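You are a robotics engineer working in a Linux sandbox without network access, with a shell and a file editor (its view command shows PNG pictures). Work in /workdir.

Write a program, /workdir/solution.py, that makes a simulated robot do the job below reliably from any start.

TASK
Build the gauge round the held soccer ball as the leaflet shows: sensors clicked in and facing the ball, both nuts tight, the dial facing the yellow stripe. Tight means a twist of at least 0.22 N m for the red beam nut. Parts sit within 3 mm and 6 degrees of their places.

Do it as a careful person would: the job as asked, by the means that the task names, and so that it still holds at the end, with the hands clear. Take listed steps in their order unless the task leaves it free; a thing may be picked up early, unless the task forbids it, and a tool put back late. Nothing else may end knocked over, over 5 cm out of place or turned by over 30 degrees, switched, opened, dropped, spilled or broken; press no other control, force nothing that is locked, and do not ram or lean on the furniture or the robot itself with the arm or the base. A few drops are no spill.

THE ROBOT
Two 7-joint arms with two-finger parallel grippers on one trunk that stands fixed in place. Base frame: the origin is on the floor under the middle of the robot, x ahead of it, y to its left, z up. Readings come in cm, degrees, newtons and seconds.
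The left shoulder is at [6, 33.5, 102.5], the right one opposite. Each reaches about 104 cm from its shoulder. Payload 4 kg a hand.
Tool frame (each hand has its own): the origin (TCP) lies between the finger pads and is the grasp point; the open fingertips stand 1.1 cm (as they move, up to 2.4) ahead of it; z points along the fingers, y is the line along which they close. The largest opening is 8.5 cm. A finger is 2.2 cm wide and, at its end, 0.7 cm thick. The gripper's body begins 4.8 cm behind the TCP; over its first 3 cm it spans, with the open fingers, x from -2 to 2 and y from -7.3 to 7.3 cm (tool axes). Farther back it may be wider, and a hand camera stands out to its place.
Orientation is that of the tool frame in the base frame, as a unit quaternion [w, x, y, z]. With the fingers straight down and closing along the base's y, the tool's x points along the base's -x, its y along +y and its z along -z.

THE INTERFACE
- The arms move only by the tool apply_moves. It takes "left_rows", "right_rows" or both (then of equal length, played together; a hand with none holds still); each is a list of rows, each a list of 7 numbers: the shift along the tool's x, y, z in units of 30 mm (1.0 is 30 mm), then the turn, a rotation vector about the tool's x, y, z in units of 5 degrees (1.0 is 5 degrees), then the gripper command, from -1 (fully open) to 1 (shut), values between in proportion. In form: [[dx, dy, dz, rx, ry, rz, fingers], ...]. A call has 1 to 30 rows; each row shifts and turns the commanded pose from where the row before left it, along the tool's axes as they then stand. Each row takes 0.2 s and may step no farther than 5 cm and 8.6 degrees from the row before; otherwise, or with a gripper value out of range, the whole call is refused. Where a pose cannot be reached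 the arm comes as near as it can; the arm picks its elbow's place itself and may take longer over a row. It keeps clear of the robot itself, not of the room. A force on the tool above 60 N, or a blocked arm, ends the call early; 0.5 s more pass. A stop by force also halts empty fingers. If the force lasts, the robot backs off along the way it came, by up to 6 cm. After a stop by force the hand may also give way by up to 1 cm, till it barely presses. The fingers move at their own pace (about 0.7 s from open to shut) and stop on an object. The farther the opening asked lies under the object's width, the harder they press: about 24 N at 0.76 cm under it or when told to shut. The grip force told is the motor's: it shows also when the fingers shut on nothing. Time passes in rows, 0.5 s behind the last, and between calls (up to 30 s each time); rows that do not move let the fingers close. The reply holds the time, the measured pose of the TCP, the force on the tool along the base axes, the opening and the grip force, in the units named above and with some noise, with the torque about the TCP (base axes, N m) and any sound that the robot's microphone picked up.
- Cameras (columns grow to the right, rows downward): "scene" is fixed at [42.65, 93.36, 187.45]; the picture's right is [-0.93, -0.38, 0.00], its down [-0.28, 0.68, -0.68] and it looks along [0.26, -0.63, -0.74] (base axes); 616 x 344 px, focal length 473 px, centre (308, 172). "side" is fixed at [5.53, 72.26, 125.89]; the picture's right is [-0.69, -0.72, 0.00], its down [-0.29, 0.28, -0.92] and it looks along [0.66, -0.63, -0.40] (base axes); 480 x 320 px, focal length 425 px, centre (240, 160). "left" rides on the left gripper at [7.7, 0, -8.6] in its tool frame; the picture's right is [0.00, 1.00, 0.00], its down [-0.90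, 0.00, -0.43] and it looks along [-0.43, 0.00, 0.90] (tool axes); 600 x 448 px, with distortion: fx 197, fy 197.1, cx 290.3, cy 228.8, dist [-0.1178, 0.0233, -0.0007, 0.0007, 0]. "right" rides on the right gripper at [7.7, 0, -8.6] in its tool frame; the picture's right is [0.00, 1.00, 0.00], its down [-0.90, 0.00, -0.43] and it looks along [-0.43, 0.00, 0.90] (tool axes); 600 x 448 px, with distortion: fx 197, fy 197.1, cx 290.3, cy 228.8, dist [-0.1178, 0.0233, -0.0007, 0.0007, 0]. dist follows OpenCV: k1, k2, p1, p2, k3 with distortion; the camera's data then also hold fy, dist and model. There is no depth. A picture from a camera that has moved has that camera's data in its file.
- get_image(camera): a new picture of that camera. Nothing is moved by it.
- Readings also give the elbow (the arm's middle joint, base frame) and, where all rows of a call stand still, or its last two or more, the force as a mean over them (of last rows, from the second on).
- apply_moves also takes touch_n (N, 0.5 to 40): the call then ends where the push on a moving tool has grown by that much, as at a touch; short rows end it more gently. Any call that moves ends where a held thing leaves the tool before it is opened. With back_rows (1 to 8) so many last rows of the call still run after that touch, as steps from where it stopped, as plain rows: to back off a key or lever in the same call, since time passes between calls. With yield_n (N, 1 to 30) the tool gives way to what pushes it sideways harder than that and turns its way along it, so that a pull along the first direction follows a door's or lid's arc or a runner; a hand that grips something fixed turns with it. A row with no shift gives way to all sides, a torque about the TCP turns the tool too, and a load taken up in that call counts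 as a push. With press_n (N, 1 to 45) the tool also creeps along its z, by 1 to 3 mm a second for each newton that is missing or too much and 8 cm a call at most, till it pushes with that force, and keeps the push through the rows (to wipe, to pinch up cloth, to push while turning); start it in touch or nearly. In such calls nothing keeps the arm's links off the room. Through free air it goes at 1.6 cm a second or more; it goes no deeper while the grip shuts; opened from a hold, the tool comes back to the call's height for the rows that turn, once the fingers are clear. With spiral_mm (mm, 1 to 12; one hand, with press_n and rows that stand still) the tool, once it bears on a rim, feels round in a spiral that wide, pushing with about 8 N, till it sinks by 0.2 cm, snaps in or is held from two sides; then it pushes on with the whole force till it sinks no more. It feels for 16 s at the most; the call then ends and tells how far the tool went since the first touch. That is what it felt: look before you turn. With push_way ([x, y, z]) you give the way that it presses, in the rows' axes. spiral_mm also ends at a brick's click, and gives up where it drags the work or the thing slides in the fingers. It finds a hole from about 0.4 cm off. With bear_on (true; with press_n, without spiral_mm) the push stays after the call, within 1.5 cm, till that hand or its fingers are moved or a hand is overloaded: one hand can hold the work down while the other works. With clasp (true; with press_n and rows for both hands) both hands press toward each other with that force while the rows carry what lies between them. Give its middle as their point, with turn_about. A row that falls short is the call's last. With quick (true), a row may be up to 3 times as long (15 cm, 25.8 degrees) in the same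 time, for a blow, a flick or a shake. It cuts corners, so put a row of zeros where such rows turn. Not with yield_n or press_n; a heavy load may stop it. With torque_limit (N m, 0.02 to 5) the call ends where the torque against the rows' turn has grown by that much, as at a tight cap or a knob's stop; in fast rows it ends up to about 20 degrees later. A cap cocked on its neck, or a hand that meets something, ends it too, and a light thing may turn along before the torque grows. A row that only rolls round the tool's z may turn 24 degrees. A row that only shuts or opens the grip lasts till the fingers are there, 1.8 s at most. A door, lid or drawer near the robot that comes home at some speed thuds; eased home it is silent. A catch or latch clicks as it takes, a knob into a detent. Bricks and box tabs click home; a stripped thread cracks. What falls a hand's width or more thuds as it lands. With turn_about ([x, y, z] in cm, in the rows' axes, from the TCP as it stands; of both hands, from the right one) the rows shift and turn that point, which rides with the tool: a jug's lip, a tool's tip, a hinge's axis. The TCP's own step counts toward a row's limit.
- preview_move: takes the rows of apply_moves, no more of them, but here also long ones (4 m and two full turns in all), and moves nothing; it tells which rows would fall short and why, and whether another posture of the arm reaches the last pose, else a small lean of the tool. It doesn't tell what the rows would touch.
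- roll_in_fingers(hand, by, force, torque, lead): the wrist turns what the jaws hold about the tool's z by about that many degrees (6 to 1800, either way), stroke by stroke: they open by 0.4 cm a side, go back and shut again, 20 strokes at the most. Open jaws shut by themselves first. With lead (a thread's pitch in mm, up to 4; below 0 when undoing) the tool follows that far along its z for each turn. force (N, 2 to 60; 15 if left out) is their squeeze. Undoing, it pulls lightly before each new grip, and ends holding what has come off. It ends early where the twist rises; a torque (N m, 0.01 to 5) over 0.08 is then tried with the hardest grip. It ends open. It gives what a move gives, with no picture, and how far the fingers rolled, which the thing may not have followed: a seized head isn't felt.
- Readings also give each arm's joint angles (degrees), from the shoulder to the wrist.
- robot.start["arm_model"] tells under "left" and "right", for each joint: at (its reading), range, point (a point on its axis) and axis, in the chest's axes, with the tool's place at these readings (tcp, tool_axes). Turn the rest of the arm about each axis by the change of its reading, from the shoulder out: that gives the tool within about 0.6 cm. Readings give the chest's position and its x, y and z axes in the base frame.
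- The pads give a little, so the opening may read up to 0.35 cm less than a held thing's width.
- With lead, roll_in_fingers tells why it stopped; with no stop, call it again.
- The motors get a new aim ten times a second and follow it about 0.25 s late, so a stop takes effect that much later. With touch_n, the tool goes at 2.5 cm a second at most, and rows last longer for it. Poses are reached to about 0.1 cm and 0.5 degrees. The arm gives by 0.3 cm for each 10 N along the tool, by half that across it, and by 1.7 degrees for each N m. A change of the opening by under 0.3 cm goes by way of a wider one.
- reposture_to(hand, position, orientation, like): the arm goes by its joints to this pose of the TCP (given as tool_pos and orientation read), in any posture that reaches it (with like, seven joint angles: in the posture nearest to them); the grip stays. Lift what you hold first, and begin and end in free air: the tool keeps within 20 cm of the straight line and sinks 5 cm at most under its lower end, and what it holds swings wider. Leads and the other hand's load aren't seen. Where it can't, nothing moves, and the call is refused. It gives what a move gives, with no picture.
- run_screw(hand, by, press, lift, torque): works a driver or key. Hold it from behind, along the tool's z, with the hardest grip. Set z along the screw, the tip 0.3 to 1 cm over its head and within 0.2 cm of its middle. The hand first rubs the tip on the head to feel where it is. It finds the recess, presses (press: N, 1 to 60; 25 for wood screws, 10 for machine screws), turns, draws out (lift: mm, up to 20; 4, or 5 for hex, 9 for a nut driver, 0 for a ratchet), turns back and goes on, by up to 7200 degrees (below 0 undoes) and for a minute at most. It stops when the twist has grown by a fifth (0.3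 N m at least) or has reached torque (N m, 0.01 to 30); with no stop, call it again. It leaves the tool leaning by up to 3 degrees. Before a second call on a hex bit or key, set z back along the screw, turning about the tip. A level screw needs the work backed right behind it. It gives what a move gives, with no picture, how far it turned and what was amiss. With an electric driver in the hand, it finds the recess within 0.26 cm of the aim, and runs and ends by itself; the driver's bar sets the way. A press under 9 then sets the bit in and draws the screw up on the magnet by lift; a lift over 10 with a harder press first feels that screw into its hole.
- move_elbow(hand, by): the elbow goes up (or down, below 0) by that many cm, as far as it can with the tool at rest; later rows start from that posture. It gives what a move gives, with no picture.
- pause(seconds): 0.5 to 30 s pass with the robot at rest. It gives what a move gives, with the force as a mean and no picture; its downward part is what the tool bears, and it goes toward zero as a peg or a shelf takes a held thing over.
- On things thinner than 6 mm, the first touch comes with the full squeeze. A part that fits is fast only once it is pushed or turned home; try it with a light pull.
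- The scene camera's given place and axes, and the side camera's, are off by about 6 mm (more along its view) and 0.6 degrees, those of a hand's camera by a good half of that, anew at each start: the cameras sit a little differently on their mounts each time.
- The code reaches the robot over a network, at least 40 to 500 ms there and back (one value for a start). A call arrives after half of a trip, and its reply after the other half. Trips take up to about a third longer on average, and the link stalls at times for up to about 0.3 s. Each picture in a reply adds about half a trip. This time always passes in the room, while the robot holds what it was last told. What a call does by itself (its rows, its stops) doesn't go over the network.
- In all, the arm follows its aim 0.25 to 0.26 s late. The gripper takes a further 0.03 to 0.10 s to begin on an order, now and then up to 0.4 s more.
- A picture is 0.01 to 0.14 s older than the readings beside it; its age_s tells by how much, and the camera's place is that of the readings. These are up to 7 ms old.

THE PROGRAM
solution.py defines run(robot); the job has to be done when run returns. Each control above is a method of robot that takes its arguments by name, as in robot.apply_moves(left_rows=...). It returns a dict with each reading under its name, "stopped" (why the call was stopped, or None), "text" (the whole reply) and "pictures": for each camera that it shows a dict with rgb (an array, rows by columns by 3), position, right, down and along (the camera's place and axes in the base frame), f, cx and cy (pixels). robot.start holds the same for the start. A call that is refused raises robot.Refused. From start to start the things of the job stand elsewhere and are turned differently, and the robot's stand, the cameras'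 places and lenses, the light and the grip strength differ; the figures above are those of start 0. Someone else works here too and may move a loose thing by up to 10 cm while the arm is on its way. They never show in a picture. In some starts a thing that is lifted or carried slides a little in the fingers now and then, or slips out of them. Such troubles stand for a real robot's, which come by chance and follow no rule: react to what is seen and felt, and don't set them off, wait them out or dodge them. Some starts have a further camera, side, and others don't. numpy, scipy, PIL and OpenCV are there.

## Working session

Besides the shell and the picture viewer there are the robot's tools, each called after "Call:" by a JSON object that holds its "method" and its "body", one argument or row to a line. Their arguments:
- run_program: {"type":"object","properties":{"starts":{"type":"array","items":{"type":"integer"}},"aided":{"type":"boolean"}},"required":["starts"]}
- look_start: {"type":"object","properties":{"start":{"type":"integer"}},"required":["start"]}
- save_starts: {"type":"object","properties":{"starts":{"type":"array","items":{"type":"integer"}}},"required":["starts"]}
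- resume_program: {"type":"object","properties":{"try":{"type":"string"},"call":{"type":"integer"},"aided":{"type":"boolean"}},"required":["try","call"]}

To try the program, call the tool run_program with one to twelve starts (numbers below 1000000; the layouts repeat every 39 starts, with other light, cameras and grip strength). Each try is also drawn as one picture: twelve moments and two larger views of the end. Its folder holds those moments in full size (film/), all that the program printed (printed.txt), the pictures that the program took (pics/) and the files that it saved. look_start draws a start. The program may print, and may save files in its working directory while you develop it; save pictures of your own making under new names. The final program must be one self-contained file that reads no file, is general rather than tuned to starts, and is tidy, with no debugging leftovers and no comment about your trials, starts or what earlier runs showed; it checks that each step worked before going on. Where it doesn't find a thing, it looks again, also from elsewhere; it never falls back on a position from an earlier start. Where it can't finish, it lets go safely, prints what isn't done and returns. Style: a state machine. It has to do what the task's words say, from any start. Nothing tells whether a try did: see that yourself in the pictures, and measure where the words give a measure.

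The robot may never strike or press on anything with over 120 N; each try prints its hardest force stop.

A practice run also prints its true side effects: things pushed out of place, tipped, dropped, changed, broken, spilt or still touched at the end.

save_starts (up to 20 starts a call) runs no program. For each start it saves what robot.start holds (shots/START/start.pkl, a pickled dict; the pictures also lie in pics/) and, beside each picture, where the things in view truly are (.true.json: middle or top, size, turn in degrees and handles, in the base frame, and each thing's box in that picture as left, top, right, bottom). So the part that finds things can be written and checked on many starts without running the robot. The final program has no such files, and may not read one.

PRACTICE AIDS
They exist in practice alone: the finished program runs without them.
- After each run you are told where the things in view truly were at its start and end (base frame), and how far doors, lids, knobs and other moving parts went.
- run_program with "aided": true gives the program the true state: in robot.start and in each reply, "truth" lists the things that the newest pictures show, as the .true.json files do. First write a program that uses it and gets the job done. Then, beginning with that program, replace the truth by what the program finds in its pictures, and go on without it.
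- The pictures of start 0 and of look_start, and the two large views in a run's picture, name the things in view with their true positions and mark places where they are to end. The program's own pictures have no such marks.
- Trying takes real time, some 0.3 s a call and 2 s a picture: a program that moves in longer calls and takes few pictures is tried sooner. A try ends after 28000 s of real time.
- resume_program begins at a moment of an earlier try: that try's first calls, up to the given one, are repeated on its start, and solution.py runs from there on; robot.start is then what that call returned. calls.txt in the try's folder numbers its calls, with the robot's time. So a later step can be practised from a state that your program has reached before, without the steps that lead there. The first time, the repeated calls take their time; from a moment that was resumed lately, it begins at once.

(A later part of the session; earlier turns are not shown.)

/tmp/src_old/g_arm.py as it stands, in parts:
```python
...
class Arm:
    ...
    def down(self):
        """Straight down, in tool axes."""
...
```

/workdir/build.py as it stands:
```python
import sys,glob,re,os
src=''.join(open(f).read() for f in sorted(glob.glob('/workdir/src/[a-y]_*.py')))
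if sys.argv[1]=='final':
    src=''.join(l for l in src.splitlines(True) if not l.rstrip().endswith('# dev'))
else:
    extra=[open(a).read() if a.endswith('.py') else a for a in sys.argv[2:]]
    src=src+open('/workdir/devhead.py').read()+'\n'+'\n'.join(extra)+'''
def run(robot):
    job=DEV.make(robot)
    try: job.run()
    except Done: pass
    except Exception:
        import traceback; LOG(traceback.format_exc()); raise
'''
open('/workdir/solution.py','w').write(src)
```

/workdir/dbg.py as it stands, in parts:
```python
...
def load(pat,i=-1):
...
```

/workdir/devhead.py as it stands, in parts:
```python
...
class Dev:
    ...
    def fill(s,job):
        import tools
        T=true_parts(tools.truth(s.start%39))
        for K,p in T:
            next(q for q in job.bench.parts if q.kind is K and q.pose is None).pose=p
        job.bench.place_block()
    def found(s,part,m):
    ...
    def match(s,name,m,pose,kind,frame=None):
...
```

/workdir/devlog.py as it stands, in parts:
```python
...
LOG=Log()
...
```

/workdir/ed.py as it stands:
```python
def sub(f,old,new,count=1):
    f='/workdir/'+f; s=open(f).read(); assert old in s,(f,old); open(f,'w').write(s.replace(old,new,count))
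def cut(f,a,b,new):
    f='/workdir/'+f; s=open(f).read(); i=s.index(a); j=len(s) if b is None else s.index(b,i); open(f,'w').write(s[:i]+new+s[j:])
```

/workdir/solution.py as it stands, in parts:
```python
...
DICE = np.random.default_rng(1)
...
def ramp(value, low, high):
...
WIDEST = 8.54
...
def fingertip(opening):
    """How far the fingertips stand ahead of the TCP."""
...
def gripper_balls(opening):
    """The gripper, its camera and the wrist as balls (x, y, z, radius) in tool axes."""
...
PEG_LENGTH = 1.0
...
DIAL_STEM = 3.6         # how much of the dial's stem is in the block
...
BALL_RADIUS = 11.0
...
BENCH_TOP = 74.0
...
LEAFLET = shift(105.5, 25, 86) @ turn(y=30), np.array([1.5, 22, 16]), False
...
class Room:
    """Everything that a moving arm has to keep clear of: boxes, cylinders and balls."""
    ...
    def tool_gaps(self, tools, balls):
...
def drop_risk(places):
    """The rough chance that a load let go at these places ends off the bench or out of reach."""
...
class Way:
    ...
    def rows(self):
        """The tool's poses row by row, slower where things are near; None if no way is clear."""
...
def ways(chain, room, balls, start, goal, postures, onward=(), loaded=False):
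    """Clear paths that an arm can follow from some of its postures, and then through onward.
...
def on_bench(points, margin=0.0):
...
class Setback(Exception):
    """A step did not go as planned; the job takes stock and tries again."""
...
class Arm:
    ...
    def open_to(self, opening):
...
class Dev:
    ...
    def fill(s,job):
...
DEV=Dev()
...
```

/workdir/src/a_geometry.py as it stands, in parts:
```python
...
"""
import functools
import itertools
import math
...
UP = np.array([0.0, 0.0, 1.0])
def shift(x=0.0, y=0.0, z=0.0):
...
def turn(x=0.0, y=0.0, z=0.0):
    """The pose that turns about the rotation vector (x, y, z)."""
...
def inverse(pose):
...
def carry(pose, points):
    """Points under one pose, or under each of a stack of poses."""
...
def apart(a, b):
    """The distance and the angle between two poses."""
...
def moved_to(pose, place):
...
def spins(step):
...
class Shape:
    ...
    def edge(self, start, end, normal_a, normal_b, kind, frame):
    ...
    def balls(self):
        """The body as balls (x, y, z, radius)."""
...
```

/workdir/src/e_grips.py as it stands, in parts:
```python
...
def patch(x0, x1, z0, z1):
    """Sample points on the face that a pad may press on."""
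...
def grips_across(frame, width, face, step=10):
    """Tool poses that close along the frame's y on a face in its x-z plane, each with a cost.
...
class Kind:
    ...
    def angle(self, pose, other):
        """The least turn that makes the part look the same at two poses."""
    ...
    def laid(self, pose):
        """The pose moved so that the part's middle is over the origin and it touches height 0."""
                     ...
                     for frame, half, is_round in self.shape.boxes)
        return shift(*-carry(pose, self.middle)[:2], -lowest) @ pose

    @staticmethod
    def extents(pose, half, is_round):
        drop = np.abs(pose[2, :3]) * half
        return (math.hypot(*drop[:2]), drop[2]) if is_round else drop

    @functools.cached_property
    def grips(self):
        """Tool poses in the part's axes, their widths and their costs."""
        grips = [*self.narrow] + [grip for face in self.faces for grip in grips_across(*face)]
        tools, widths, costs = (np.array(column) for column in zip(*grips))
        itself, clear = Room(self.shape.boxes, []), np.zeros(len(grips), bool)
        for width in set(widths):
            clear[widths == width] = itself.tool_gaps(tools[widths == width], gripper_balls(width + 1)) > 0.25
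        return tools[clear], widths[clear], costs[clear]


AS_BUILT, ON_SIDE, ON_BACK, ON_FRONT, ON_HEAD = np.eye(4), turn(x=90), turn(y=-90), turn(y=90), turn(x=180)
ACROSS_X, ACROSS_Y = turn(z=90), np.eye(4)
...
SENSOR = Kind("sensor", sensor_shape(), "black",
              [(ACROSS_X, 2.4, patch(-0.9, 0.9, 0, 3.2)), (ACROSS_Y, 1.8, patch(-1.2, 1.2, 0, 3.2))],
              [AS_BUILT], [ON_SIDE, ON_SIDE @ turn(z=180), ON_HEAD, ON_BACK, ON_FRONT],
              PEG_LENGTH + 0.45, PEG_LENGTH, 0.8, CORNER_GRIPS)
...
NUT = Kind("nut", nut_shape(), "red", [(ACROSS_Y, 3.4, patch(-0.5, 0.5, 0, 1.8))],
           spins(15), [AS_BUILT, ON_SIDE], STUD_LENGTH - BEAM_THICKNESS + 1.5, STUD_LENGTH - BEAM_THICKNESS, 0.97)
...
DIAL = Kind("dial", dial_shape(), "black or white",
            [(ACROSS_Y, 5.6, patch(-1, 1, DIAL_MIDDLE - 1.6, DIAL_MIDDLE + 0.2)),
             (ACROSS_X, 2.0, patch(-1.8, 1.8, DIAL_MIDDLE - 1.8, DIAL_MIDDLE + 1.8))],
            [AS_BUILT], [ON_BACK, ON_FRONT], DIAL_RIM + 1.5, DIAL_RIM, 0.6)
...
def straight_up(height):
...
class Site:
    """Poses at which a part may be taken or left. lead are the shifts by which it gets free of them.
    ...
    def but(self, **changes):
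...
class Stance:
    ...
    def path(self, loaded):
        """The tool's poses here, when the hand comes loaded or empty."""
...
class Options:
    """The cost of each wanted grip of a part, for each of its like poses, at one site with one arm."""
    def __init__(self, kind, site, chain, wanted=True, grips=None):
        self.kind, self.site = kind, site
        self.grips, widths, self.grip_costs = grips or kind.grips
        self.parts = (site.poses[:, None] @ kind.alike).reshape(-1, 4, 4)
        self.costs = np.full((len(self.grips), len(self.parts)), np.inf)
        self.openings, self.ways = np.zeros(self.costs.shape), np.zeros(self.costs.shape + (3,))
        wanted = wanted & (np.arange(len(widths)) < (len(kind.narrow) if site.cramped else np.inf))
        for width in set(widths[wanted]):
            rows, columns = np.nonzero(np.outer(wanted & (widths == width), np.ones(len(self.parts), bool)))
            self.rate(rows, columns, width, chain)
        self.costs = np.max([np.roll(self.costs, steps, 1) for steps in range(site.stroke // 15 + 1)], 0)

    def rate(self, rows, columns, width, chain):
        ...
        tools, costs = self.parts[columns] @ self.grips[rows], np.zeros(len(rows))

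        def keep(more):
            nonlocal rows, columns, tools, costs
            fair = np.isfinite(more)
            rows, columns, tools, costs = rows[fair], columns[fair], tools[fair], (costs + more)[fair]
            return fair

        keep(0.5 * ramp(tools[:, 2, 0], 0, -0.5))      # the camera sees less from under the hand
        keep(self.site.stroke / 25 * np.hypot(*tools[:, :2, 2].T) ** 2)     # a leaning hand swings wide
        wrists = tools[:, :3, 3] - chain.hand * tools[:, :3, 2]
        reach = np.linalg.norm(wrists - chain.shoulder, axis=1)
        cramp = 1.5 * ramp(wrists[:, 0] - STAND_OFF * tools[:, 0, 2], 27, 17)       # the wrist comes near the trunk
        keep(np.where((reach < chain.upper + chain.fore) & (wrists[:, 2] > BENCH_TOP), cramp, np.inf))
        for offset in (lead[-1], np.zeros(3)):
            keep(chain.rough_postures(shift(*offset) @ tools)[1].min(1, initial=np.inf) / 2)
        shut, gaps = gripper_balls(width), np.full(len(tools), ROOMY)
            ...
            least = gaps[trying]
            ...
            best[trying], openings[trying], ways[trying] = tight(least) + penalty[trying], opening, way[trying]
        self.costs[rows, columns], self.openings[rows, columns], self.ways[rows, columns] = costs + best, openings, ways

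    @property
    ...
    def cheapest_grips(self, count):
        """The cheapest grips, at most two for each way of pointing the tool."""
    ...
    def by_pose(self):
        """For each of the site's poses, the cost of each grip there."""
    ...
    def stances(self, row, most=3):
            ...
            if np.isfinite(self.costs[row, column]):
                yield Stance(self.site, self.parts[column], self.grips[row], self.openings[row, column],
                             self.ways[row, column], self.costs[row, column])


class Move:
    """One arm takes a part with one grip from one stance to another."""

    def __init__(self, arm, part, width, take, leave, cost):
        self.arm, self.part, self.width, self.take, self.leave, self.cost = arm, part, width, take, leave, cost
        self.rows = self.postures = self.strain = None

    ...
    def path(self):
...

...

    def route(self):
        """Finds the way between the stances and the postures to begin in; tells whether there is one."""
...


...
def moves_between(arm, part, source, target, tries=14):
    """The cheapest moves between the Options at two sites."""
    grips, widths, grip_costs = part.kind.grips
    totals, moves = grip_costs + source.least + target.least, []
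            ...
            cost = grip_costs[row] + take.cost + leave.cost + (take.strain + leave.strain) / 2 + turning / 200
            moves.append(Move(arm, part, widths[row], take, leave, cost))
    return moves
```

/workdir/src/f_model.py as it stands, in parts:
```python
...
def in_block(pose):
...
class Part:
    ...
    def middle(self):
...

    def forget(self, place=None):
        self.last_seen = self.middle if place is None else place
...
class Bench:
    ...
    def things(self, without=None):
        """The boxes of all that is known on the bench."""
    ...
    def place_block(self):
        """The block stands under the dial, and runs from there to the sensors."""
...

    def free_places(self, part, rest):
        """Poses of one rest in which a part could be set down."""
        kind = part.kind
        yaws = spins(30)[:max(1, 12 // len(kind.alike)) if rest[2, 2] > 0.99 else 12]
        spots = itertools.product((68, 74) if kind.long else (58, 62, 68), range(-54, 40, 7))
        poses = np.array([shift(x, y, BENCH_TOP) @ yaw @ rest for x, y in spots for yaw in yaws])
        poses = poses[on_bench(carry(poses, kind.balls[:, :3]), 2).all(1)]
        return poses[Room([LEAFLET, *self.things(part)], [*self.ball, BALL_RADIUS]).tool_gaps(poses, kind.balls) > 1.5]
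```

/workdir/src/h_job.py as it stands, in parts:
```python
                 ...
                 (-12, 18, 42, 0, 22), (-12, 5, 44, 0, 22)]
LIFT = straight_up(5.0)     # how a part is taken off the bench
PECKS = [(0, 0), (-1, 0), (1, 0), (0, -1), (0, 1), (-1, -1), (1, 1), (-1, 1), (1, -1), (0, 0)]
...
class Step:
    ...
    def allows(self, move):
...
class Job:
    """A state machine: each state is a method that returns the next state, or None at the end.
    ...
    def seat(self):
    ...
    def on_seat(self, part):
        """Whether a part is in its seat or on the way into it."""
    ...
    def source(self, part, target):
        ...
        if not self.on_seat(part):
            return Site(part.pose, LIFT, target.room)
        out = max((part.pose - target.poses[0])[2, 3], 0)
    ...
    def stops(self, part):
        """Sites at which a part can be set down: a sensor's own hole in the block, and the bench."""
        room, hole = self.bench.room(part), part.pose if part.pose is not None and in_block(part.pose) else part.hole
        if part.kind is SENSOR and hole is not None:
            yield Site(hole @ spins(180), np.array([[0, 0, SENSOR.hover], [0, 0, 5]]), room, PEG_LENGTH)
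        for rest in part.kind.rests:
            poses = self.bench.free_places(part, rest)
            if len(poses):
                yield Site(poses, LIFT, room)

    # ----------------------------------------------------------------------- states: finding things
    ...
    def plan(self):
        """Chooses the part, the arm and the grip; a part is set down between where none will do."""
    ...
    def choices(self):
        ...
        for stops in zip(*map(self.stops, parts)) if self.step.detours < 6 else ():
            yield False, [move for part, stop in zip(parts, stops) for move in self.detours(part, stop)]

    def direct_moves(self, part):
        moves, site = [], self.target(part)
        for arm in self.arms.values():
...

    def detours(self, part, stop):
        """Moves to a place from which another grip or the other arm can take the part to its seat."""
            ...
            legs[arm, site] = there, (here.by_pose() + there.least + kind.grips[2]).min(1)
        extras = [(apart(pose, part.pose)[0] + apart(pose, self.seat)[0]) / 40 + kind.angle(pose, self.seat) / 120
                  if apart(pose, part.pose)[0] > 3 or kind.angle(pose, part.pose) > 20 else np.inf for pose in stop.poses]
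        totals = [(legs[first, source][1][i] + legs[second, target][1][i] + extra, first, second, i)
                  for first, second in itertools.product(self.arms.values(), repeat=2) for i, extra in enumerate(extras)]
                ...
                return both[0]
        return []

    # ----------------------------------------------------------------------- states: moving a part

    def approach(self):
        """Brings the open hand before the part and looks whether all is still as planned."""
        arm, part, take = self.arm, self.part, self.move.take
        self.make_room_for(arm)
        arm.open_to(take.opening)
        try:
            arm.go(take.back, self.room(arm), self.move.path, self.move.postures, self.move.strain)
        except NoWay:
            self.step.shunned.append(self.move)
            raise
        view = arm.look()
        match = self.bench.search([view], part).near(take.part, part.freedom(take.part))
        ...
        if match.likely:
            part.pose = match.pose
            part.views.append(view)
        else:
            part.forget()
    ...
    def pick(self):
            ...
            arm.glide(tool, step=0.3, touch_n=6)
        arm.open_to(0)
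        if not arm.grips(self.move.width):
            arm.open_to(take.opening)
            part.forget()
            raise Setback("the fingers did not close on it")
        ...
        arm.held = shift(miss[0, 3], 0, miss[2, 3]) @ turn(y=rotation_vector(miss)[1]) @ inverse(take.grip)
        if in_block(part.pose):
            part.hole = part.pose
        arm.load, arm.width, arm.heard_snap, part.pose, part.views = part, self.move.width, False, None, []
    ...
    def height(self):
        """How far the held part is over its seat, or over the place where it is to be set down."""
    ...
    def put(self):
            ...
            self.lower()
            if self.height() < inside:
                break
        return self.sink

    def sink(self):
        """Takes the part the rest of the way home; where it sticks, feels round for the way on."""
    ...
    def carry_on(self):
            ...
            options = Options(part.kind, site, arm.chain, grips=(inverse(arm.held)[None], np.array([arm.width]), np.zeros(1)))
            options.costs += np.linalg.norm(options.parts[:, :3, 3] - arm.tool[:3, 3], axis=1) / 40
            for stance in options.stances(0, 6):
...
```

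```bash
cd /workdir && cat > e1.py <<'EOF'
from ed import *
f='src/e_grips.py'
cut(f,'''    @functools.cached_property
    def grips(self):''','AS_BUILT, ON_SIDE, ON_BACK','''    def usable(self, grips):
        """The tool poses in the part's axes, the widths and the costs of those grips that the part is not in the way of."""
        tools, widths, costs = (np.array(column) for column in zip(*grips))
        itself, clear = Room(self.shape.boxes, []), np.zeros(len(grips), bool)
        for width in set(widths):
            clear[widths == width] = itself.tool_gaps(tools[widths == width], gripper_balls(width + 1)) > 0.25
        return tools[clear], widths[clear], costs[clear]

    @functools.cached_property
    def grips(self):
        return self.usable([*self.narrow] + [grip for face in self.faces for grip in grips_across(*face)])

    def as_it_lies(self, pose):
        """A stand-in for the part at a pose, with grips from all round that need not meet its faces squarely."""
        grips = []
        for slide, spin in itertools.product((-7, 0, 7) if self.long else [0], spins(15)[:12]):
            spot = self.middle + slide * np.eye(3)[self.extent.argmax()]
            frame = inverse(pose) @ moved_to(spin, carry(pose, spot))
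            points = carry(inverse(frame), self.shape.points)
            points = points[np.linalg.norm(points, axis=1) < (4 if self.long else np.inf)]
            low, high = points.min(0), points.max(0)
            width, face = round(high[1] - low[1], 1), patch(-0.6, 0.6, low[2], high[2])
            if width < WIDEST - 1.2:
                grips += [(tool, width, cost + width / 2 + abs(slide) / 7)
                          for tool, _, cost in grips_across(frame @ shift(y=(low[1] + high[1]) / 2), width, face)
                          if (pose @ tool)[2, 2] < 0.2]
        twin = copy.copy(self)
        twin.alike, twin.grips = np.eye(4)[None], self.usable(grips)
        return twin


''')
sub('src/a_geometry.py','import functools\n','import copy\nimport functools\n')
sub(f,'''            self.rate(rows, columns, width, chain)
''','''            for first in range(0, len(rows), 3000):
                self.rate(rows[first:first + 3000], columns[first:first + 3000], width, chain)
''')
sub(f,'''    """One arm takes a part with one grip from one stance to another."""

    def __init__(self, arm, part, width, take, leave, cost):
        self.arm, self.part, self.width, self.take, self.leave, self.cost = arm, part, width, take, leave, cost
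''','''    """One arm takes a part with one grip from one stance to another. In a loose grip the part may turn as the fingers close."""

    def __init__(self, arm, part, width, take, leave, cost, loose):
        self.arm, self.part, self.width, self.take, self.leave, self.cost = arm, part, width, take, leave, cost
        self.loose = loose
''')
sub(f,'grips, widths, grip_costs = part.kind.grips','grips, widths, grip_costs = source.kind.grips')
sub(f,'take, leave, cost))\n    return moves','take, leave, cost, source.kind is not part.kind))\n    return moves')

f='src/f_model.py'
sub(f,'''    def free_places(self, part, rest):
        """Poses of one rest in which a part could be set down."""
        kind = part.kind
''','''    def free_places(self, part, kind, rest, clearance=1.5):
        """Poses of one rest in which a part could be set down."""
''')
sub(f,'(58, 62, 68)','(58, 62, 68, 75)')
sub(f,'''        return poses[Room([LEAFLET, *self.things(part)], [*self.ball, BALL_RADIUS]).tool_gaps(poses, kind.balls) > 1.5]''',
'''        return poses[Room([LEAFLET, *self.things(part)], [*self.ball, BALL_RADIUS]).tool_gaps(poses, kind.balls) > clearance]''')

f='src/h_job.py'
sub(f,'LIFT = straight_up(5.0)     # how a part is taken off the bench','LIFT = 3.5                  # how far a part is taken straight up off the bench')
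sub(f,'return Site(part.pose, LIFT, target.room)','return Site(part.pose, straight_up(DIAL_STEM + 1.4 if in_block(part.pose) else LIFT), target.room)')
sub(f,'''        for rest in part.kind.rests:
            poses = self.bench.free_places(part, rest)
            if len(poses):
                yield Site(poses, LIFT, room)
''','''        for rest in part.kind.rests[:1 if part.kind is NUT else None]:
            poses = self.bench.free_places(part, part.kind, rest)
            if len(poses):
                yield Site(poses, straight_up(LIFT), room)
''')
sub(f,'''            yield False, [move for part, stop in zip(parts, stops) for move in self.detours(part, stop)]
''','''            yield False, [move for part, stop in zip(parts, stops) for move in self.detours(part, stop)]
        if self.step.detours < 8:
            yield False, [move for part in parts if not self.on_seat(part) for move in self.fetches(part)]
''')
sub(f,'''        extras = [(apart(pose, part.pose)[0] + apart(pose, self.seat)[0]) / 40 + kind.angle(pose, self.seat) / 120
                  if apart(pose, part.pose)[0] > 3 or kind.angle(pose, part.pose) > 20 else np.inf for pose in stop.poses]
''','''        extras = [self.stop_cost(part.pose, pose) + kind.angle(pose, self.seat) / 120
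                  if apart(pose, part.pose)[0] > 3 or kind.angle(pose, part.pose) > 20 else np.inf for pose in stop.poses]
''')
sub(f,'''    def detours(self, part, stop):''','''    def stop_cost(self, start, stop):
        """What it costs to set a part down at a place on its way to the seat; more near the bench's edge."""
        return (apart(start, stop)[0] + apart(stop, self.seat)[0]) / 40 + 6 * drop_risk(stop[:3, 3] + 8 * UP)

    def detours(self, part, stop):''')
sub(f,'''        return []

    # ---''','''        return []

    def fetches(self, part):
        """Moves that take a part out of an awkward place with whatever grip there is, and set it down in the open."""
        kind, room, moves = part.kind.as_it_lies(part.pose), self.bench.room(part), []
        poses = self.bench.free_places(part, kind, kind.laid(part.pose), 2.9)
        poses = poses[np.linalg.norm(carry(poses, kind.middle[None])[:, 0] - part.middle, axis=1) > 8]
        for arm in self.arms.values() if len(poses) else ():
            source = Options(kind, Site(part.pose, straight_up(1.2), room), arm.chain)
            target = Options(kind, Site(poses, straight_up(LIFT), room), arm.chain, source.cheapest_grips(14))
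            target.costs += [self.stop_cost(part.pose, pose) for pose in poses]
            moves += moves_between(arm, part, source, target)
        return moves

    # ---''')
sub(f,'''        arm.open_to(0)
        if not arm.grips(self.move.width):''','''        arm.open_to(0)
        if self.move.loose and 1 < arm.opening < self.move.width:
            self.move.width = round(arm.opening + 0.1, 1)
        if not arm.grips(self.move.width):''')
sub(f,'''            if self.height() < inside:
                break
        return self.sink''','''            if self.height() < inside:
                return self.sink
        if self.part.kind is DIAL:      # feeling round would let its thin stem slide off the beam
            raise Setback("it does not go into its place")
        return self.sink''')
sub(f,'options.costs += np.linalg.norm(options.parts[:, :3, 3] - arm.tool[:3, 3], axis=1) / 40','options.costs += [self.stop_cost(arm.tool, pose) for pose in options.parts]')
EOF
python3 e1.py && python3 build.py dev && cat > t_mc.py <<'EOF'
"""t_mc.py KIND seed n [mode]: random rest/place; plans till the seat. mode 'far' = anywhere"""
import sys,pickle,os,time,numpy as np,resource
os.makedirs('/tmp/mv_start0',exist_ok=True); os.chdir('/tmp/mv_start0'); sys.path.insert(0,'/workdir'); sys.path.insert(0,'/tmp/mvsol')
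import solution as S, tools
from solution import *
S.LOG.f=open('/dev/null','w')
K=getattr(S,sys.argv[1]); rng=np.random.default_rng(int(sys.argv[2]))
class R:
    class Refused(Exception): pass
def make(L):
    r=R(); r.start=pickle.load(open(f'/workdir/shots/{L}/start.pkl','rb')); job=Job(r); DEV.start=L
    job.bench.base=shift(71.83,-9.81,75.2); DEV.fill(job); return job
fixed=eval(sys.argv[4]) if len(sys.argv)>4 else None
for it in range(int(sys.argv[3])):
    L=rng.integers(39); job=make(L); b=job.bench
    steps=[s for s in job.steps if s.kind is K]; step=steps[-1]
    same=[p for p in b.parts if p.kind is K]; part=same[rng.integers(len(same))]
    for s in job.steps:
        if s is step: break
        p=next(p for p in b.parts if p.kind is s.kind and not p.built and p is not part); p.pose=b.base@s.seat; p.built=s.done=True
    for _ in range(300):
        ri=rng.integers(len(K.rests)); x,y,yaw=rng.uniform(53,102),rng.uniform(-62,40),rng.uniform(0,360)
        if fixed: x,y,yaw,ri=fixed[it]
        T=shift(x,y,74)@turn(z=yaw)@K.rests[ri]
        if on_bench(carry(T,K.balls[:,:3]),0.5).all() and Room([LEAFLET,*b.things(part)],[*b.ball,11]).tool_gaps(T[None],K.balls)[0]>0.3: break
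    else: continue
    part.pose=T; job.step=step; t=time.process_time(); res=[]
    try:
        for n in range(5):
            job.plan(); m=job.move; res.append('%s%s %.1f'%(job.arm.hand[0],'F' if m.loose else '',m.cost))
            if job.final: break
            part.pose=m.leave.part; res[-1]+=' -> %s'%part.middle[:2].round()
        else: res.append('LOOP')
    except Setback as e: res.append('NOWAY')
    print(K.name,L,'(%.0f,%.0f,%.0f,%d)'%(x,y,yaw,ri),' | '.join(res),'%.0fs %dMB'%(time.process_time()-t,resource.getrusage(0).ru_maxrss//1000),flush=True)
EOF
mkdir -p /tmp/mvsol && cp solution.py /tmp/mvsol/ && export OPENBLAS_NUM_THREADS=1 && (python3 t_mc.py SPACER 1 4 "[(82.6,-31,-105,0),(103,-32,30,1),(103,-32,70,1),(82.6,-31,-105,1)]" & python3 t_mc.py NUT 1 12; wait)
```

```text
nut 18 (60,35,112,1) l 9.2 5s 178MB
nut 37 (94,-20,198,0) r 9.1 5s 185MB
spacer 18 (83,-31,-105,0) rF 5.9 -> [ 75. -40.] | r 4.1 20s 205MB
spacer 37 (103,-32,30,1) rF 8.1 -> [75. 23.] | l 3.7 15s 210MB
nut 3 (79,-28,284,1) rF 7.9 -> [75. 23.] | l 7.8 27s 250MB
nut 29 (75,-48,145,0) r 10.2 8s 250MB
spacer 3 (103,-32,70,1) rF 8.1 -> [75. 23.] | l 3.4 19s 213MB
spacer 29 (83,-31,-105,1) rF 7.4 -> [ 75. -40.] | r 5.3 17s 216MB
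nut 35 (90,-33,175,1) rF 5.7 -> [ 75. -40.] | rF 5.5 -> [ 68. -47.] | r 10.5 40s 266MB
nut 10 (61,37,186,1) l 8.4 5s 266MB
nut 10 (84,17,221,0) l 6.8 7s 266MB
nut 30 (84,25,213,0) l 6.7 6s 266MB
nut 31 (60,22,246,1) l 9.0 9s 266MB
nut 29 (92,-42,29,1) rF 5.1 -> [ 75. -40.] | rF 5.5 -> [ 68. -47.] | rF 4.9 -> [ 75. -40.] | r 10.5 55s 266MB
nut 7 (53,4,259,1) l 9.0 8s 266MB
nut 10 (67,-40,230,1) l 9.7 7s 266MB
```

```bash
cd /workdir && export OPENBLAS_NUM_THREADS=1 && (timeout 280 python3 t_mc.py SPACER 2 16 > /tmp/a.txt 2>&1; timeout 280 python3 t_mc.py BUSH 2 10 >> /tmp/a.txt 2>&1) & (cd /workdir; export OPENBLAS_NUM_THREADS=1; timeout 280 python3 t_mc.py CARRIER 3 12 > /tmp/b.txt 2>&1;  timeout 280 python3 t_mc.py SENSOR 4 10 >> /tmp/b.txt 2>&1); wait; cat /tmp/a.txt /tmp/b.txt
```

```text
spacer 32 (93,-53,216,0) rF 6.3 -> [ 75. -40.] | r 5.1 23s 212MB
spacer 11 (81,-47,156,0) r 4.4 3s 212MB
spacer 25 (72,-43,125,1) r 4.6 3s 212MB
spacer 26 (87,-15,323,1) rF 9.5 -> [75. 23.] | l 3.6 14s 221MB
spacer 12 (101,-2,276,0) NOWAY 5s 221MB
spacer 15 (58,-16,176,1) r 7.9 -> [68. 23.] | l 3.1 12s 221MB
spacer 24 (87,-5,15,1) NOWAY 8s 221MB
spacer 8 (53,22,40,0) l 3.0 4s 221MB
spacer 11 (101,-17,115,0) NOWAY 16s 221MB
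spacer 9 (83,-33,327,1) r 5.3 4s 221MB
spacer 11 (75,20,297,0) l 2.8 4s 221MB
spacer 15 (92,-21,351,1) rF 7.5 -> [75. 23.] | l 4.0 14s 221MB
spacer 14 (55,28,201,0) l 3.3 3s 221MB
spacer 37 (57,-14,212,0) l 3.3 3s 221MB
spacer 27 (87,29,87,1) l 8.0 -> [68. 23.] | l 3.4 12s 221MB
spacer 34 (81,36,256,1) l 5.1 3s 221MB
bush 32 (68,21,33,0) l 5.7 5s 173MB
bush 13 (89,-43,20,1) r 15.3 -> [ 58. -26.] | l 5.4 69s 504MB
bush 21 (85,-5,54,0) lF 9.2 -> [75. 23.] | l 5.7 37s 504MB
carrier 31 (92,-3,34,0) l 10.9 -> [75. 30.] | l 3.6 6s 210MB
carrier 9 (76,-46,264,2) rF 7.8 -> [ 75. -54.] | rF 7.5 -> [ 75. -40.] | rF 7.2 -> [ 68. -47.] | rF 6.8 -> [ 75. -40.] | rF 7.2 -> [ 68. -47.] | LOOP 46s 212MB
carrier 1 (89,36,102,1) l 12.5 -> [58. 23.] | r 6.2 7s 212MB
carrier 12 (67,-62,350,3) rF 5.4 -> [ 75. -40.] | rF 5.6 -> [ 68. -47.] | rF 5.2 -> [ 75. -40.] | r 12.0 -> [58. -5.] | l 3.5 40s 212MB
carrier 27 (91,-59,255,1) r 12.2 -> [58. -5.] | l 6.2 12s 212MB
carrier 18 (57,5,335,1) l 10.4 -> [58. 23.] | r 6.2 9s 212MB
carrier 36 (64,23,237,3) l 12.7 -> [58. 23.] | r 6.2 9s 212MB
carrier 0 (74,15,316,1) l 7.2 -> [62. 16.] | l 2.7 7s 212MB
carrier 31 (95,-22,173,0) NOWAY 6s 212MB
carrier 15 (67,27,99,1) l 11.0 -> [58. 23.] | r 6.2 10s 212MB
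carrier 27 (90,15,204,3) l 11.2 -> [75. 23.] | l 3.3 6s 212MB
carrier 7 (63,25,61,4) l 4.7 2s 212MB
sensor 28 (101,-54,219,4) rF 7.3 -> [ 75. -47.] | rF 5.4 -> [ 68. -40.] | rF 5.4 -> [ 75. -47.] | rF 5.4 -> [ 68. -40.] | rF 5.4 -> [ 75. -47.] | LOOP 47s 191MB
sensor 19 (92,-44,314,1) rF 6.7 -> [ 75. -40.] | r 12.1 -> [ 75. -54.] | r 7.8 20s 201MB
sensor 8 (101,-24,349,4) rF 7.2 -> [75. 23.] | rF 5.9 -> [62. 16.] | lF 4.8 -> [75. 23.] | rF 5.9 -> [62. 16.] | lF 4.8 -> [75. 23.] | LOOP 52s 201MB
sensor 22 (83,10,339,2) lF 4.8 -> [75. 23.] | lF 5.0 -> [68. 30.] | lF 4.2 -> [75. 23.] | lF 4.7 -> [68. 30.] | lF 4.2 -> [75. 23.] | LOOP 58s 251MB
sensor 6 (60,-11,178,3) lF 5.7 -> [75. 23.] | lF 5.1 -> [75. 37.] | lF 4.9 -> [75. 23.] | lF 5.2 -> [75. 37.] | lF 4.9 -> [75. 23.] | LOOP 58s 251MB
sensor 33 (70,-39,188,1) r 12.5 -> [ 58. -26.] | l 6.9 8s 251MB
sensor 37 (99,-3,96,3) NOWAY 4s 251MB
sensor 38 (86,-13,78,0) NOWAY 6s 251MB
```

```bash
cd /workdir && cat > e1.py <<'EOF'
from ed import *
f='src/e_grips.py'
sub(f,'''        self.costs = np.full((len(self.grips), len(self.parts)), np.inf)
        self.openings, self.ways = np.zeros(self.costs.shape), np.zeros(self.costs.shape + (3,))
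''','''        self.costs = np.full((len(self.grips), len(self.parts)), np.inf, np.float32)
        self.exits = {}     # for each grip and pose, how far the fingers open and which way the hand draws back
''')
sub(f,'''        self.costs[rows, columns], self.openings[rows, columns], self.ways[rows, columns] = costs + best, openings, ways
''','''        self.costs[rows, columns] = costs + best
        self.exits.update(zip(zip(rows, columns), zip(openings, ways)))
''')
sub(f,'''self.grips[row], self.openings[row, column],
                             self.ways[row, column], self.costs[row, column])''','''self.grips[row], *self.exits[row, column],
                             float(self.costs[row, column]))''')
sub(f,'''        keep(0.5 * ramp(tools[:, 2, 0], 0, -0.5)) ''','''        lower_finger = tools[:, 2, 3] + fingertip(width) * tools[:, 2, 2] - (width / 2 + 0.7) * np.abs(tools[:, 2, 1])
        keep(np.where(lower_finger > BENCH_TOP, 0, np.inf))
        keep(0.5 * ramp(tools[:, 2, 0], 0, -0.5)) ''')
f='src/h_job.py'
sub(f,'''            target.costs += [self.stop_cost(part.pose, pose) for pose in poses]
''','''            target.costs += extras
''')
sub(f,'''        for arm in self.arms.values() if len(poses) else ():
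            source = Options(kind, Site(part.pose, straight_up(1.2)''','''        extras = [self.stop_cost(self.seat, pose) + min(self.step.detours, 3) * DICE.random() for pose in poses]
        for arm in self.arms.values() if len(poses) else ():
            source = Options(kind, Site(part.pose, straight_up(1.2)''')
sub(f,'''and set it down in the open."""''','''and set it down in the open.

        Where that has not helped before, it is set down turned some other way.
        """''')
EOF
python3 e1.py && python3 build.py dev && cp solution.py /tmp/mvsol/ && sed -i 's/^    part.pose=T; job.step=step/    part.hole=part.pose; part.pose=T; job.step=step/; s/for n in range(5)/for n in range(8)/' t_mc.py && export OPENBLAS_NUM_THREADS=1 && (timeout 500 python3 t_mc.py SENSOR 4 10 > /tmp/a.txt 2>&1 & (timeout 200 python3 t_mc.py CARRIER 3 4 "[(76,-46,264,2),(67,-62,350,3),(80,-40,100,2),(60,-30,10,2)]" > /tmp/b.txt 2>&1; timeout 300 python3 t_mc.py DIAL 3 8 >> /tmp/b.txt 2>&1); wait; cat /tmp/a.txt /tmp/b.txt)
```

```text
sensor 28 (101,-54,219,4) rF 6.1 -> [75. 23.] | r 13.3 -> [ 58. -45.] | r 6.2 15s 187MB
sensor 19 (92,-44,314,1) rF 6.4 -> [75. 23.] | l 6.8 13s 192MB
sensor 8 (101,-24,349,4) rF 6.5 -> [75. 23.] | lF 6.3 -> [62. 23.] | lF 5.2 -> [75. 23.] | lF 6.0 -> [62. 23.] | lF 5.3 -> [75. 23.] | lF 6.2 -> [62. 16.] | lF 5.3 -> [75. 23.] | lF 6.3 -> [62. 16.] | LOOP 70s 193MB
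sensor 22 (83,10,339,2) lF 5.0 -> [75. 23.] | lF 5.4 -> [68. 30.] | lF 5.1 -> [75. 23.] | lF 5.9 -> [68. 30.] | lF 4.6 -> [75. 23.] | lF 5.7 -> [62. 16.] | lF 5.1 -> [75. 30.] | lF 5.5 -> [62. 16.] | LOOP 82s 196MB
sensor 6 (60,-11,178,3) lF 5.4 -> [75. 23.] | lF 6.3 -> [68. 37.] | lF 5.1 -> [75. 23.] | lF 5.8 -> [75. 37.] | lF 5.6 -> [68. 23.] | lF 6.6 -> [75. 37.] | lF 5.4 -> [75. 23.] | lF 6.0 -> [62. 23.] | LOOP 84s 196MB
sensor 33 (70,-39,188,1) r 12.5 -> [ 58. -26.] | l 6.9 8s 196MB
sensor 37 (99,-3,96,3) NOWAY 4s 196MB
sensor 38 (86,-13,78,0) NOWAY 4s 196MB
sensor 19 (91,-43,166,3) rF 5.3 -> [75. 23.] | rF 5.8 -> [62. 16.] | lF 5.3 -> [68. 23.] | lF 6.0 -> [62. 16.] | lF 5.7 -> [75. 23.] | rF 6.1 -> [62. 16.] | lF 5.3 -> [75. 23.] | lF 6.2 -> [62. 16.] | LOOP 88s 196MB
sensor 18 (64,36,318,4) lF 5.9 -> [75. 23.] | lF 6.0 -> [62. 16.] | lF 5.2 -> [75. 23.] | lF 6.0 -> [62. 16.] | lF 5.5 -> [75. 23.] | lF 6.3 -> [62. 16.] | lF 5.3 -> [68. 23.] | lF 5.6 -> [62. 16.] | LOOP 84s 196MB
carrier 31 (76,-46,264,2) rF 7.9 -> [62. 23.] | lF 6.5 -> [75. 23.] | lF 7.4 -> [62. 23.] | l 11.9 -> [58. 23.] | r 6.2 40s 206MB
carrier 9 (67,-62,350,3) rF 5.0 -> [75. 23.] | lF 5.6 -> [62. 16.] | lF 5.2 -> [75. 23.] | lF 5.6 -> [62. 16.] | lF 5.5 -> [68. 23.] | l 13.2 -> [58. 30.] | r 6.4 62s 209MB
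carrier 1 (80,-40,100,2) r 11.4 -> [ 75. -40.] | r 5.8 10s 212MB
dial 31 (65,20,210,0) rF 8.2 -> [ 75. -40.] | rF 9.1 -> [ 75. -54.] | rF 9.0 -> [ 75. -40.] | rF 9.2 -> [ 75. -54.] | rF 9.2 -> [ 75. -40.] | rF 9.2 -> [75. 23.] | lF 9.1 -> [68. 30.] | lF 8.6 -> [58.  2.] | LOOP 57s 205MB
dial 1 (67,-62,350,1) r 5.6 2s 205MB
dial 36 (68,29,211,0) rF 8.2 -> [75. 23.] | rF 8.6 -> [ 75. -40.] | rF 9.1 -> [ 68. -47.] | rF 8.5 -> [ 75. -40.] | rF 8.8 -> [ 68. -47.] | rF 9.0 -> [ 75. -40.] | rF 9.1 -> [ 68. -54.] | rF 8.4 -> [ 68. -40.] | LOOP 52s 209MB
dial 9 (91,-59,255,0) rF 9.1 -> [75. 23.] | rF 8.6 -> [ 75. -40.] | rF 8.6 -> [ 68. -47.] | rF 9.3 -> [ 75. -40.] | rF 9.1 -> [ 68. -47.] | rF 8.7 -> [ 75. -40.] | rF 8.8 -> [75. 23.] | rF 9.0 -> [ 75. -40.] | LOOP 54s 209MB
dial 20 (57,5,335,0) lF 8.0 -> [68. 23.] | rF 8.6 -> [ 75. -40.] | rF 8.6 -> [ 68. -47.] | rF 8.7 -> [ 75. -40.] | rF 8.8 -> [ 68. -54.] | rF 8.1 -> [ 68. -40.] | rF 8.9 -> [ 68. -54.] | rF 8.5 -> [ 68. -40.] | LOOP 64s 209MB
```

```bash
cd /workdir && cat > e1.py <<'EOF'
from ed import *
f='src/h_job.py'
cut(f,'    def fetches(self, part):','    # ----------------------------------------------------------------------- states: moving a part','''    def fetches(self, part):
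        """Moves that take a part out of an awkward place with whatever grip there is, to where there is a way on."""
        kind, room = part.kind.as_it_lies(part.pose), self.bench.room(part)
        stop = Site(self.bench.free_places(part, kind, kind.laid(part.pose), 2.9), straight_up(LIFT), room)
        sources = {arm: Options(kind, Site(part.pose, straight_up(1.2), room), arm.chain) for arm in self.arms.values()}

        def ends(arm, poses):
            return Options(kind, stop.but(poses=poses), arm.chain, sources[arm].cheapest_grips(14))

        costs = np.min([(ends(arm, stop.poses).by_pose() + source.least + kind.grips[2]).min(1)
                        for arm, source in sources.items()], 0) + [self.stop_cost(self.seat, pose) for pose in stop.poses]
        unlike = []
        while np.isfinite(costs.min(initial=np.inf)):
            unlike.append(stop.poses[costs.argmin()])
            steps = np.abs(stop.poses - unlike[-1])
            costs[(steps[:, :3, :3].max((1, 2)) < 0.01) & (steps[:, 1, 3] < 40)] = np.inf
        fallback = []
        for pose in unlike:
            moves = [move for arm, source in sources.items() for move in moves_between(arm, part, source, ends(arm, pose))
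                     if self.step.allows(move)]
            if moves and self.leads_on(part, pose):
                return moves
            fallback = fallback or moves
        return fallback if self.step.detours < 2 else []

    def leads_on(self, part, pose):
        """Whether a part could be taken to its seat if it lay at a pose."""
        here, part.pose = part.pose, pose
        found = any(move.route() for move in self.direct_moves(part)[:4]) or any(self.detours(part, stop) for stop in self.stops(part))
        part.pose = here
        return found

''')
cut(f,'''        """Sites at which a part can be set down: a sensor's own''','''        for rest in part.kind.rests[:1 if''','''        """Sites at which a part can be set down: the hole in the block that it came in, and the bench."""
        room, hole = self.bench.room(part), part.pose if part.pose is not None and in_block(part.pose) else part.hole
        if hole is not None:
            depth, step = (PEG_LENGTH, 180) if part.kind is SENSOR else (DIAL_STEM, 30)
            yield Site(hole @ spins(step), np.outer([depth + 0.45, depth + 3.5], UP), room, depth)
''')
sub(f,'''        if in_block(part.pose):
            part.hole''','''        if part.kind in (SENSOR, DIAL) and in_block(part.pose):
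            part.hole''')
sub(f,'''        room, hole = self.bench.room(part), part.pose if part.pose is not None and in_block(part.pose) else part.hole
        if hole is not None:
''','''        room = self.bench.room(part)
        if part.hole is not None:
''')
sub(f,'yield Site(hole @ spins(step)','yield Site(part.hole @ spins(step)')
sub(f,'''        if part.kind in (SENSOR, DIAL) and in_block(part.pose):
            part.hole = part.pose
''','''        part.note_hole()
''')
f='src/f_model.py'
sub(f,'''    def forget(self, place=None):''','''    def note_hole(self):
        if self.kind in (SENSOR, DIAL) and in_block(self.pose):
            self.hole = self.pose

    def forget(self, place=None):''')
sub(f,'''            part.pose = match.pose
            self.place_block()''','''            part.pose = match.pose
            part.note_hole()
            self.place_block()''')
sub('src/e_grips.py','[AS_BUILT], [ON_SIDE, ON_SIDE @ turn(z=180), ON_HEAD, ON_BACK, ON_FRONT]','[AS_BUILT], [ON_SIDE, ON_SIDE @ turn(z=180), AS_BUILT, ON_HEAD, ON_BACK, ON_FRONT]')
sub('devhead.py','''        job.bench.place_block()''','''        for q in job.bench.parts: q.note_hole()
        job.bench.place_block()''')
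EOF
python3 e1.py && python3 build.py dev && cp solution.py /tmp/mvsol/ && sed -i 's/^    part.hole=part.pose; part.pose=T/    part.pose=T/' t_mc.py && export OPENBLAS_NUM_THREADS=1 && (timeout 560 python3 t_mc.py SENSOR 4 6 "[(101,-24,349,5),(83,10,339,3),(60,-11,178,4),(91,-43,166,4),(64,36,318,5),(58,0,100,3)]" > /tmp/a.txt 2>&1 & (timeout 200 python3 t_mc.py CARRIER 3 2 "[(76,-46,264,2),(67,-62,350,3),(80,-40,100,2),(60,-30,10,2)]" > /tmp/b.txt 2>&1; timeout 350 python3 t_mc.py DIAL 3 8 >> /tmp/b.txt 2>&1); wait; cat /tmp/a.txt /tmp/b.txt)
```

```text
sensor 28 (101,-24,349,5) rF 5.0 -> [75. 23.] | l 12.6 -> [58. 30.] | l 5.1 30s 187MB
sensor 19 (83,10,339,3) lF 3.8 -> [ 58. -19.] | l 14.0 -> [62. 16.] | l 6.2 137s 194MB
sensor 8 (60,-11,178,4) lF 4.0 -> [68. 23.] | l 10.8 -> [58. 16.] | l 4.7 70s 194MB
sensor 35 (91,-43,166,4) rF 4.5 -> [68. 23.] | l 16.2 -> [ 58. -47.] | r 8.0 40s 194MB
sensor 35 (58,0,100,3) rF 3.7 -> [ 68. -40.] | l 14.6 -> [62. 16.] | r 6.2 214s 198MB
carrier 31 (76,-46,264,2) rF 5.9 -> [62. 23.] | l 11.9 -> [58. 23.] | r 6.2 39s 206MB
carrier 9 (67,-62,350,3) rF 4.2 -> [68. 23.] | l 13.2 -> [58. 30.] | r 6.4 35s 211MB
dial 31 (65,20,210,0) l 13.2 -> [ 60. -49.] | r 5.8 8s 199MB
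dial 1 (67,-62,350,1) r 5.6 3s 199MB
dial 36 (68,29,211,0) lF 6.3 -> [68. 23.] | r 12.4 -> [ 57. -51.] | r 4.0 32s 207MB
dial 9 (91,-59,255,0) rF 6.8 -> [75. 23.] | l 14.5 -> [ 56. -50.] | r 5.8 18s 208MB
dial 20 (57,5,335,0) lF 5.7 -> [68. 23.] | r 12.7 -> [ 56. -52.] | r 4.1 50s 208MB
dial 36 (84,-32,267,0) rF 5.9 -> [75. 23.] | lF 6.4 -> [68. 23.] | r 12.4 -> [ 57. -51.] | r 4.0 112s 208MB
dial 11 (64,23,237,1) l 5.1 3s 208MB
dial 0 (93,-18,273,1) rF 6.5 -> [ 75. -40.] | r 5.3 12s 208MB
```

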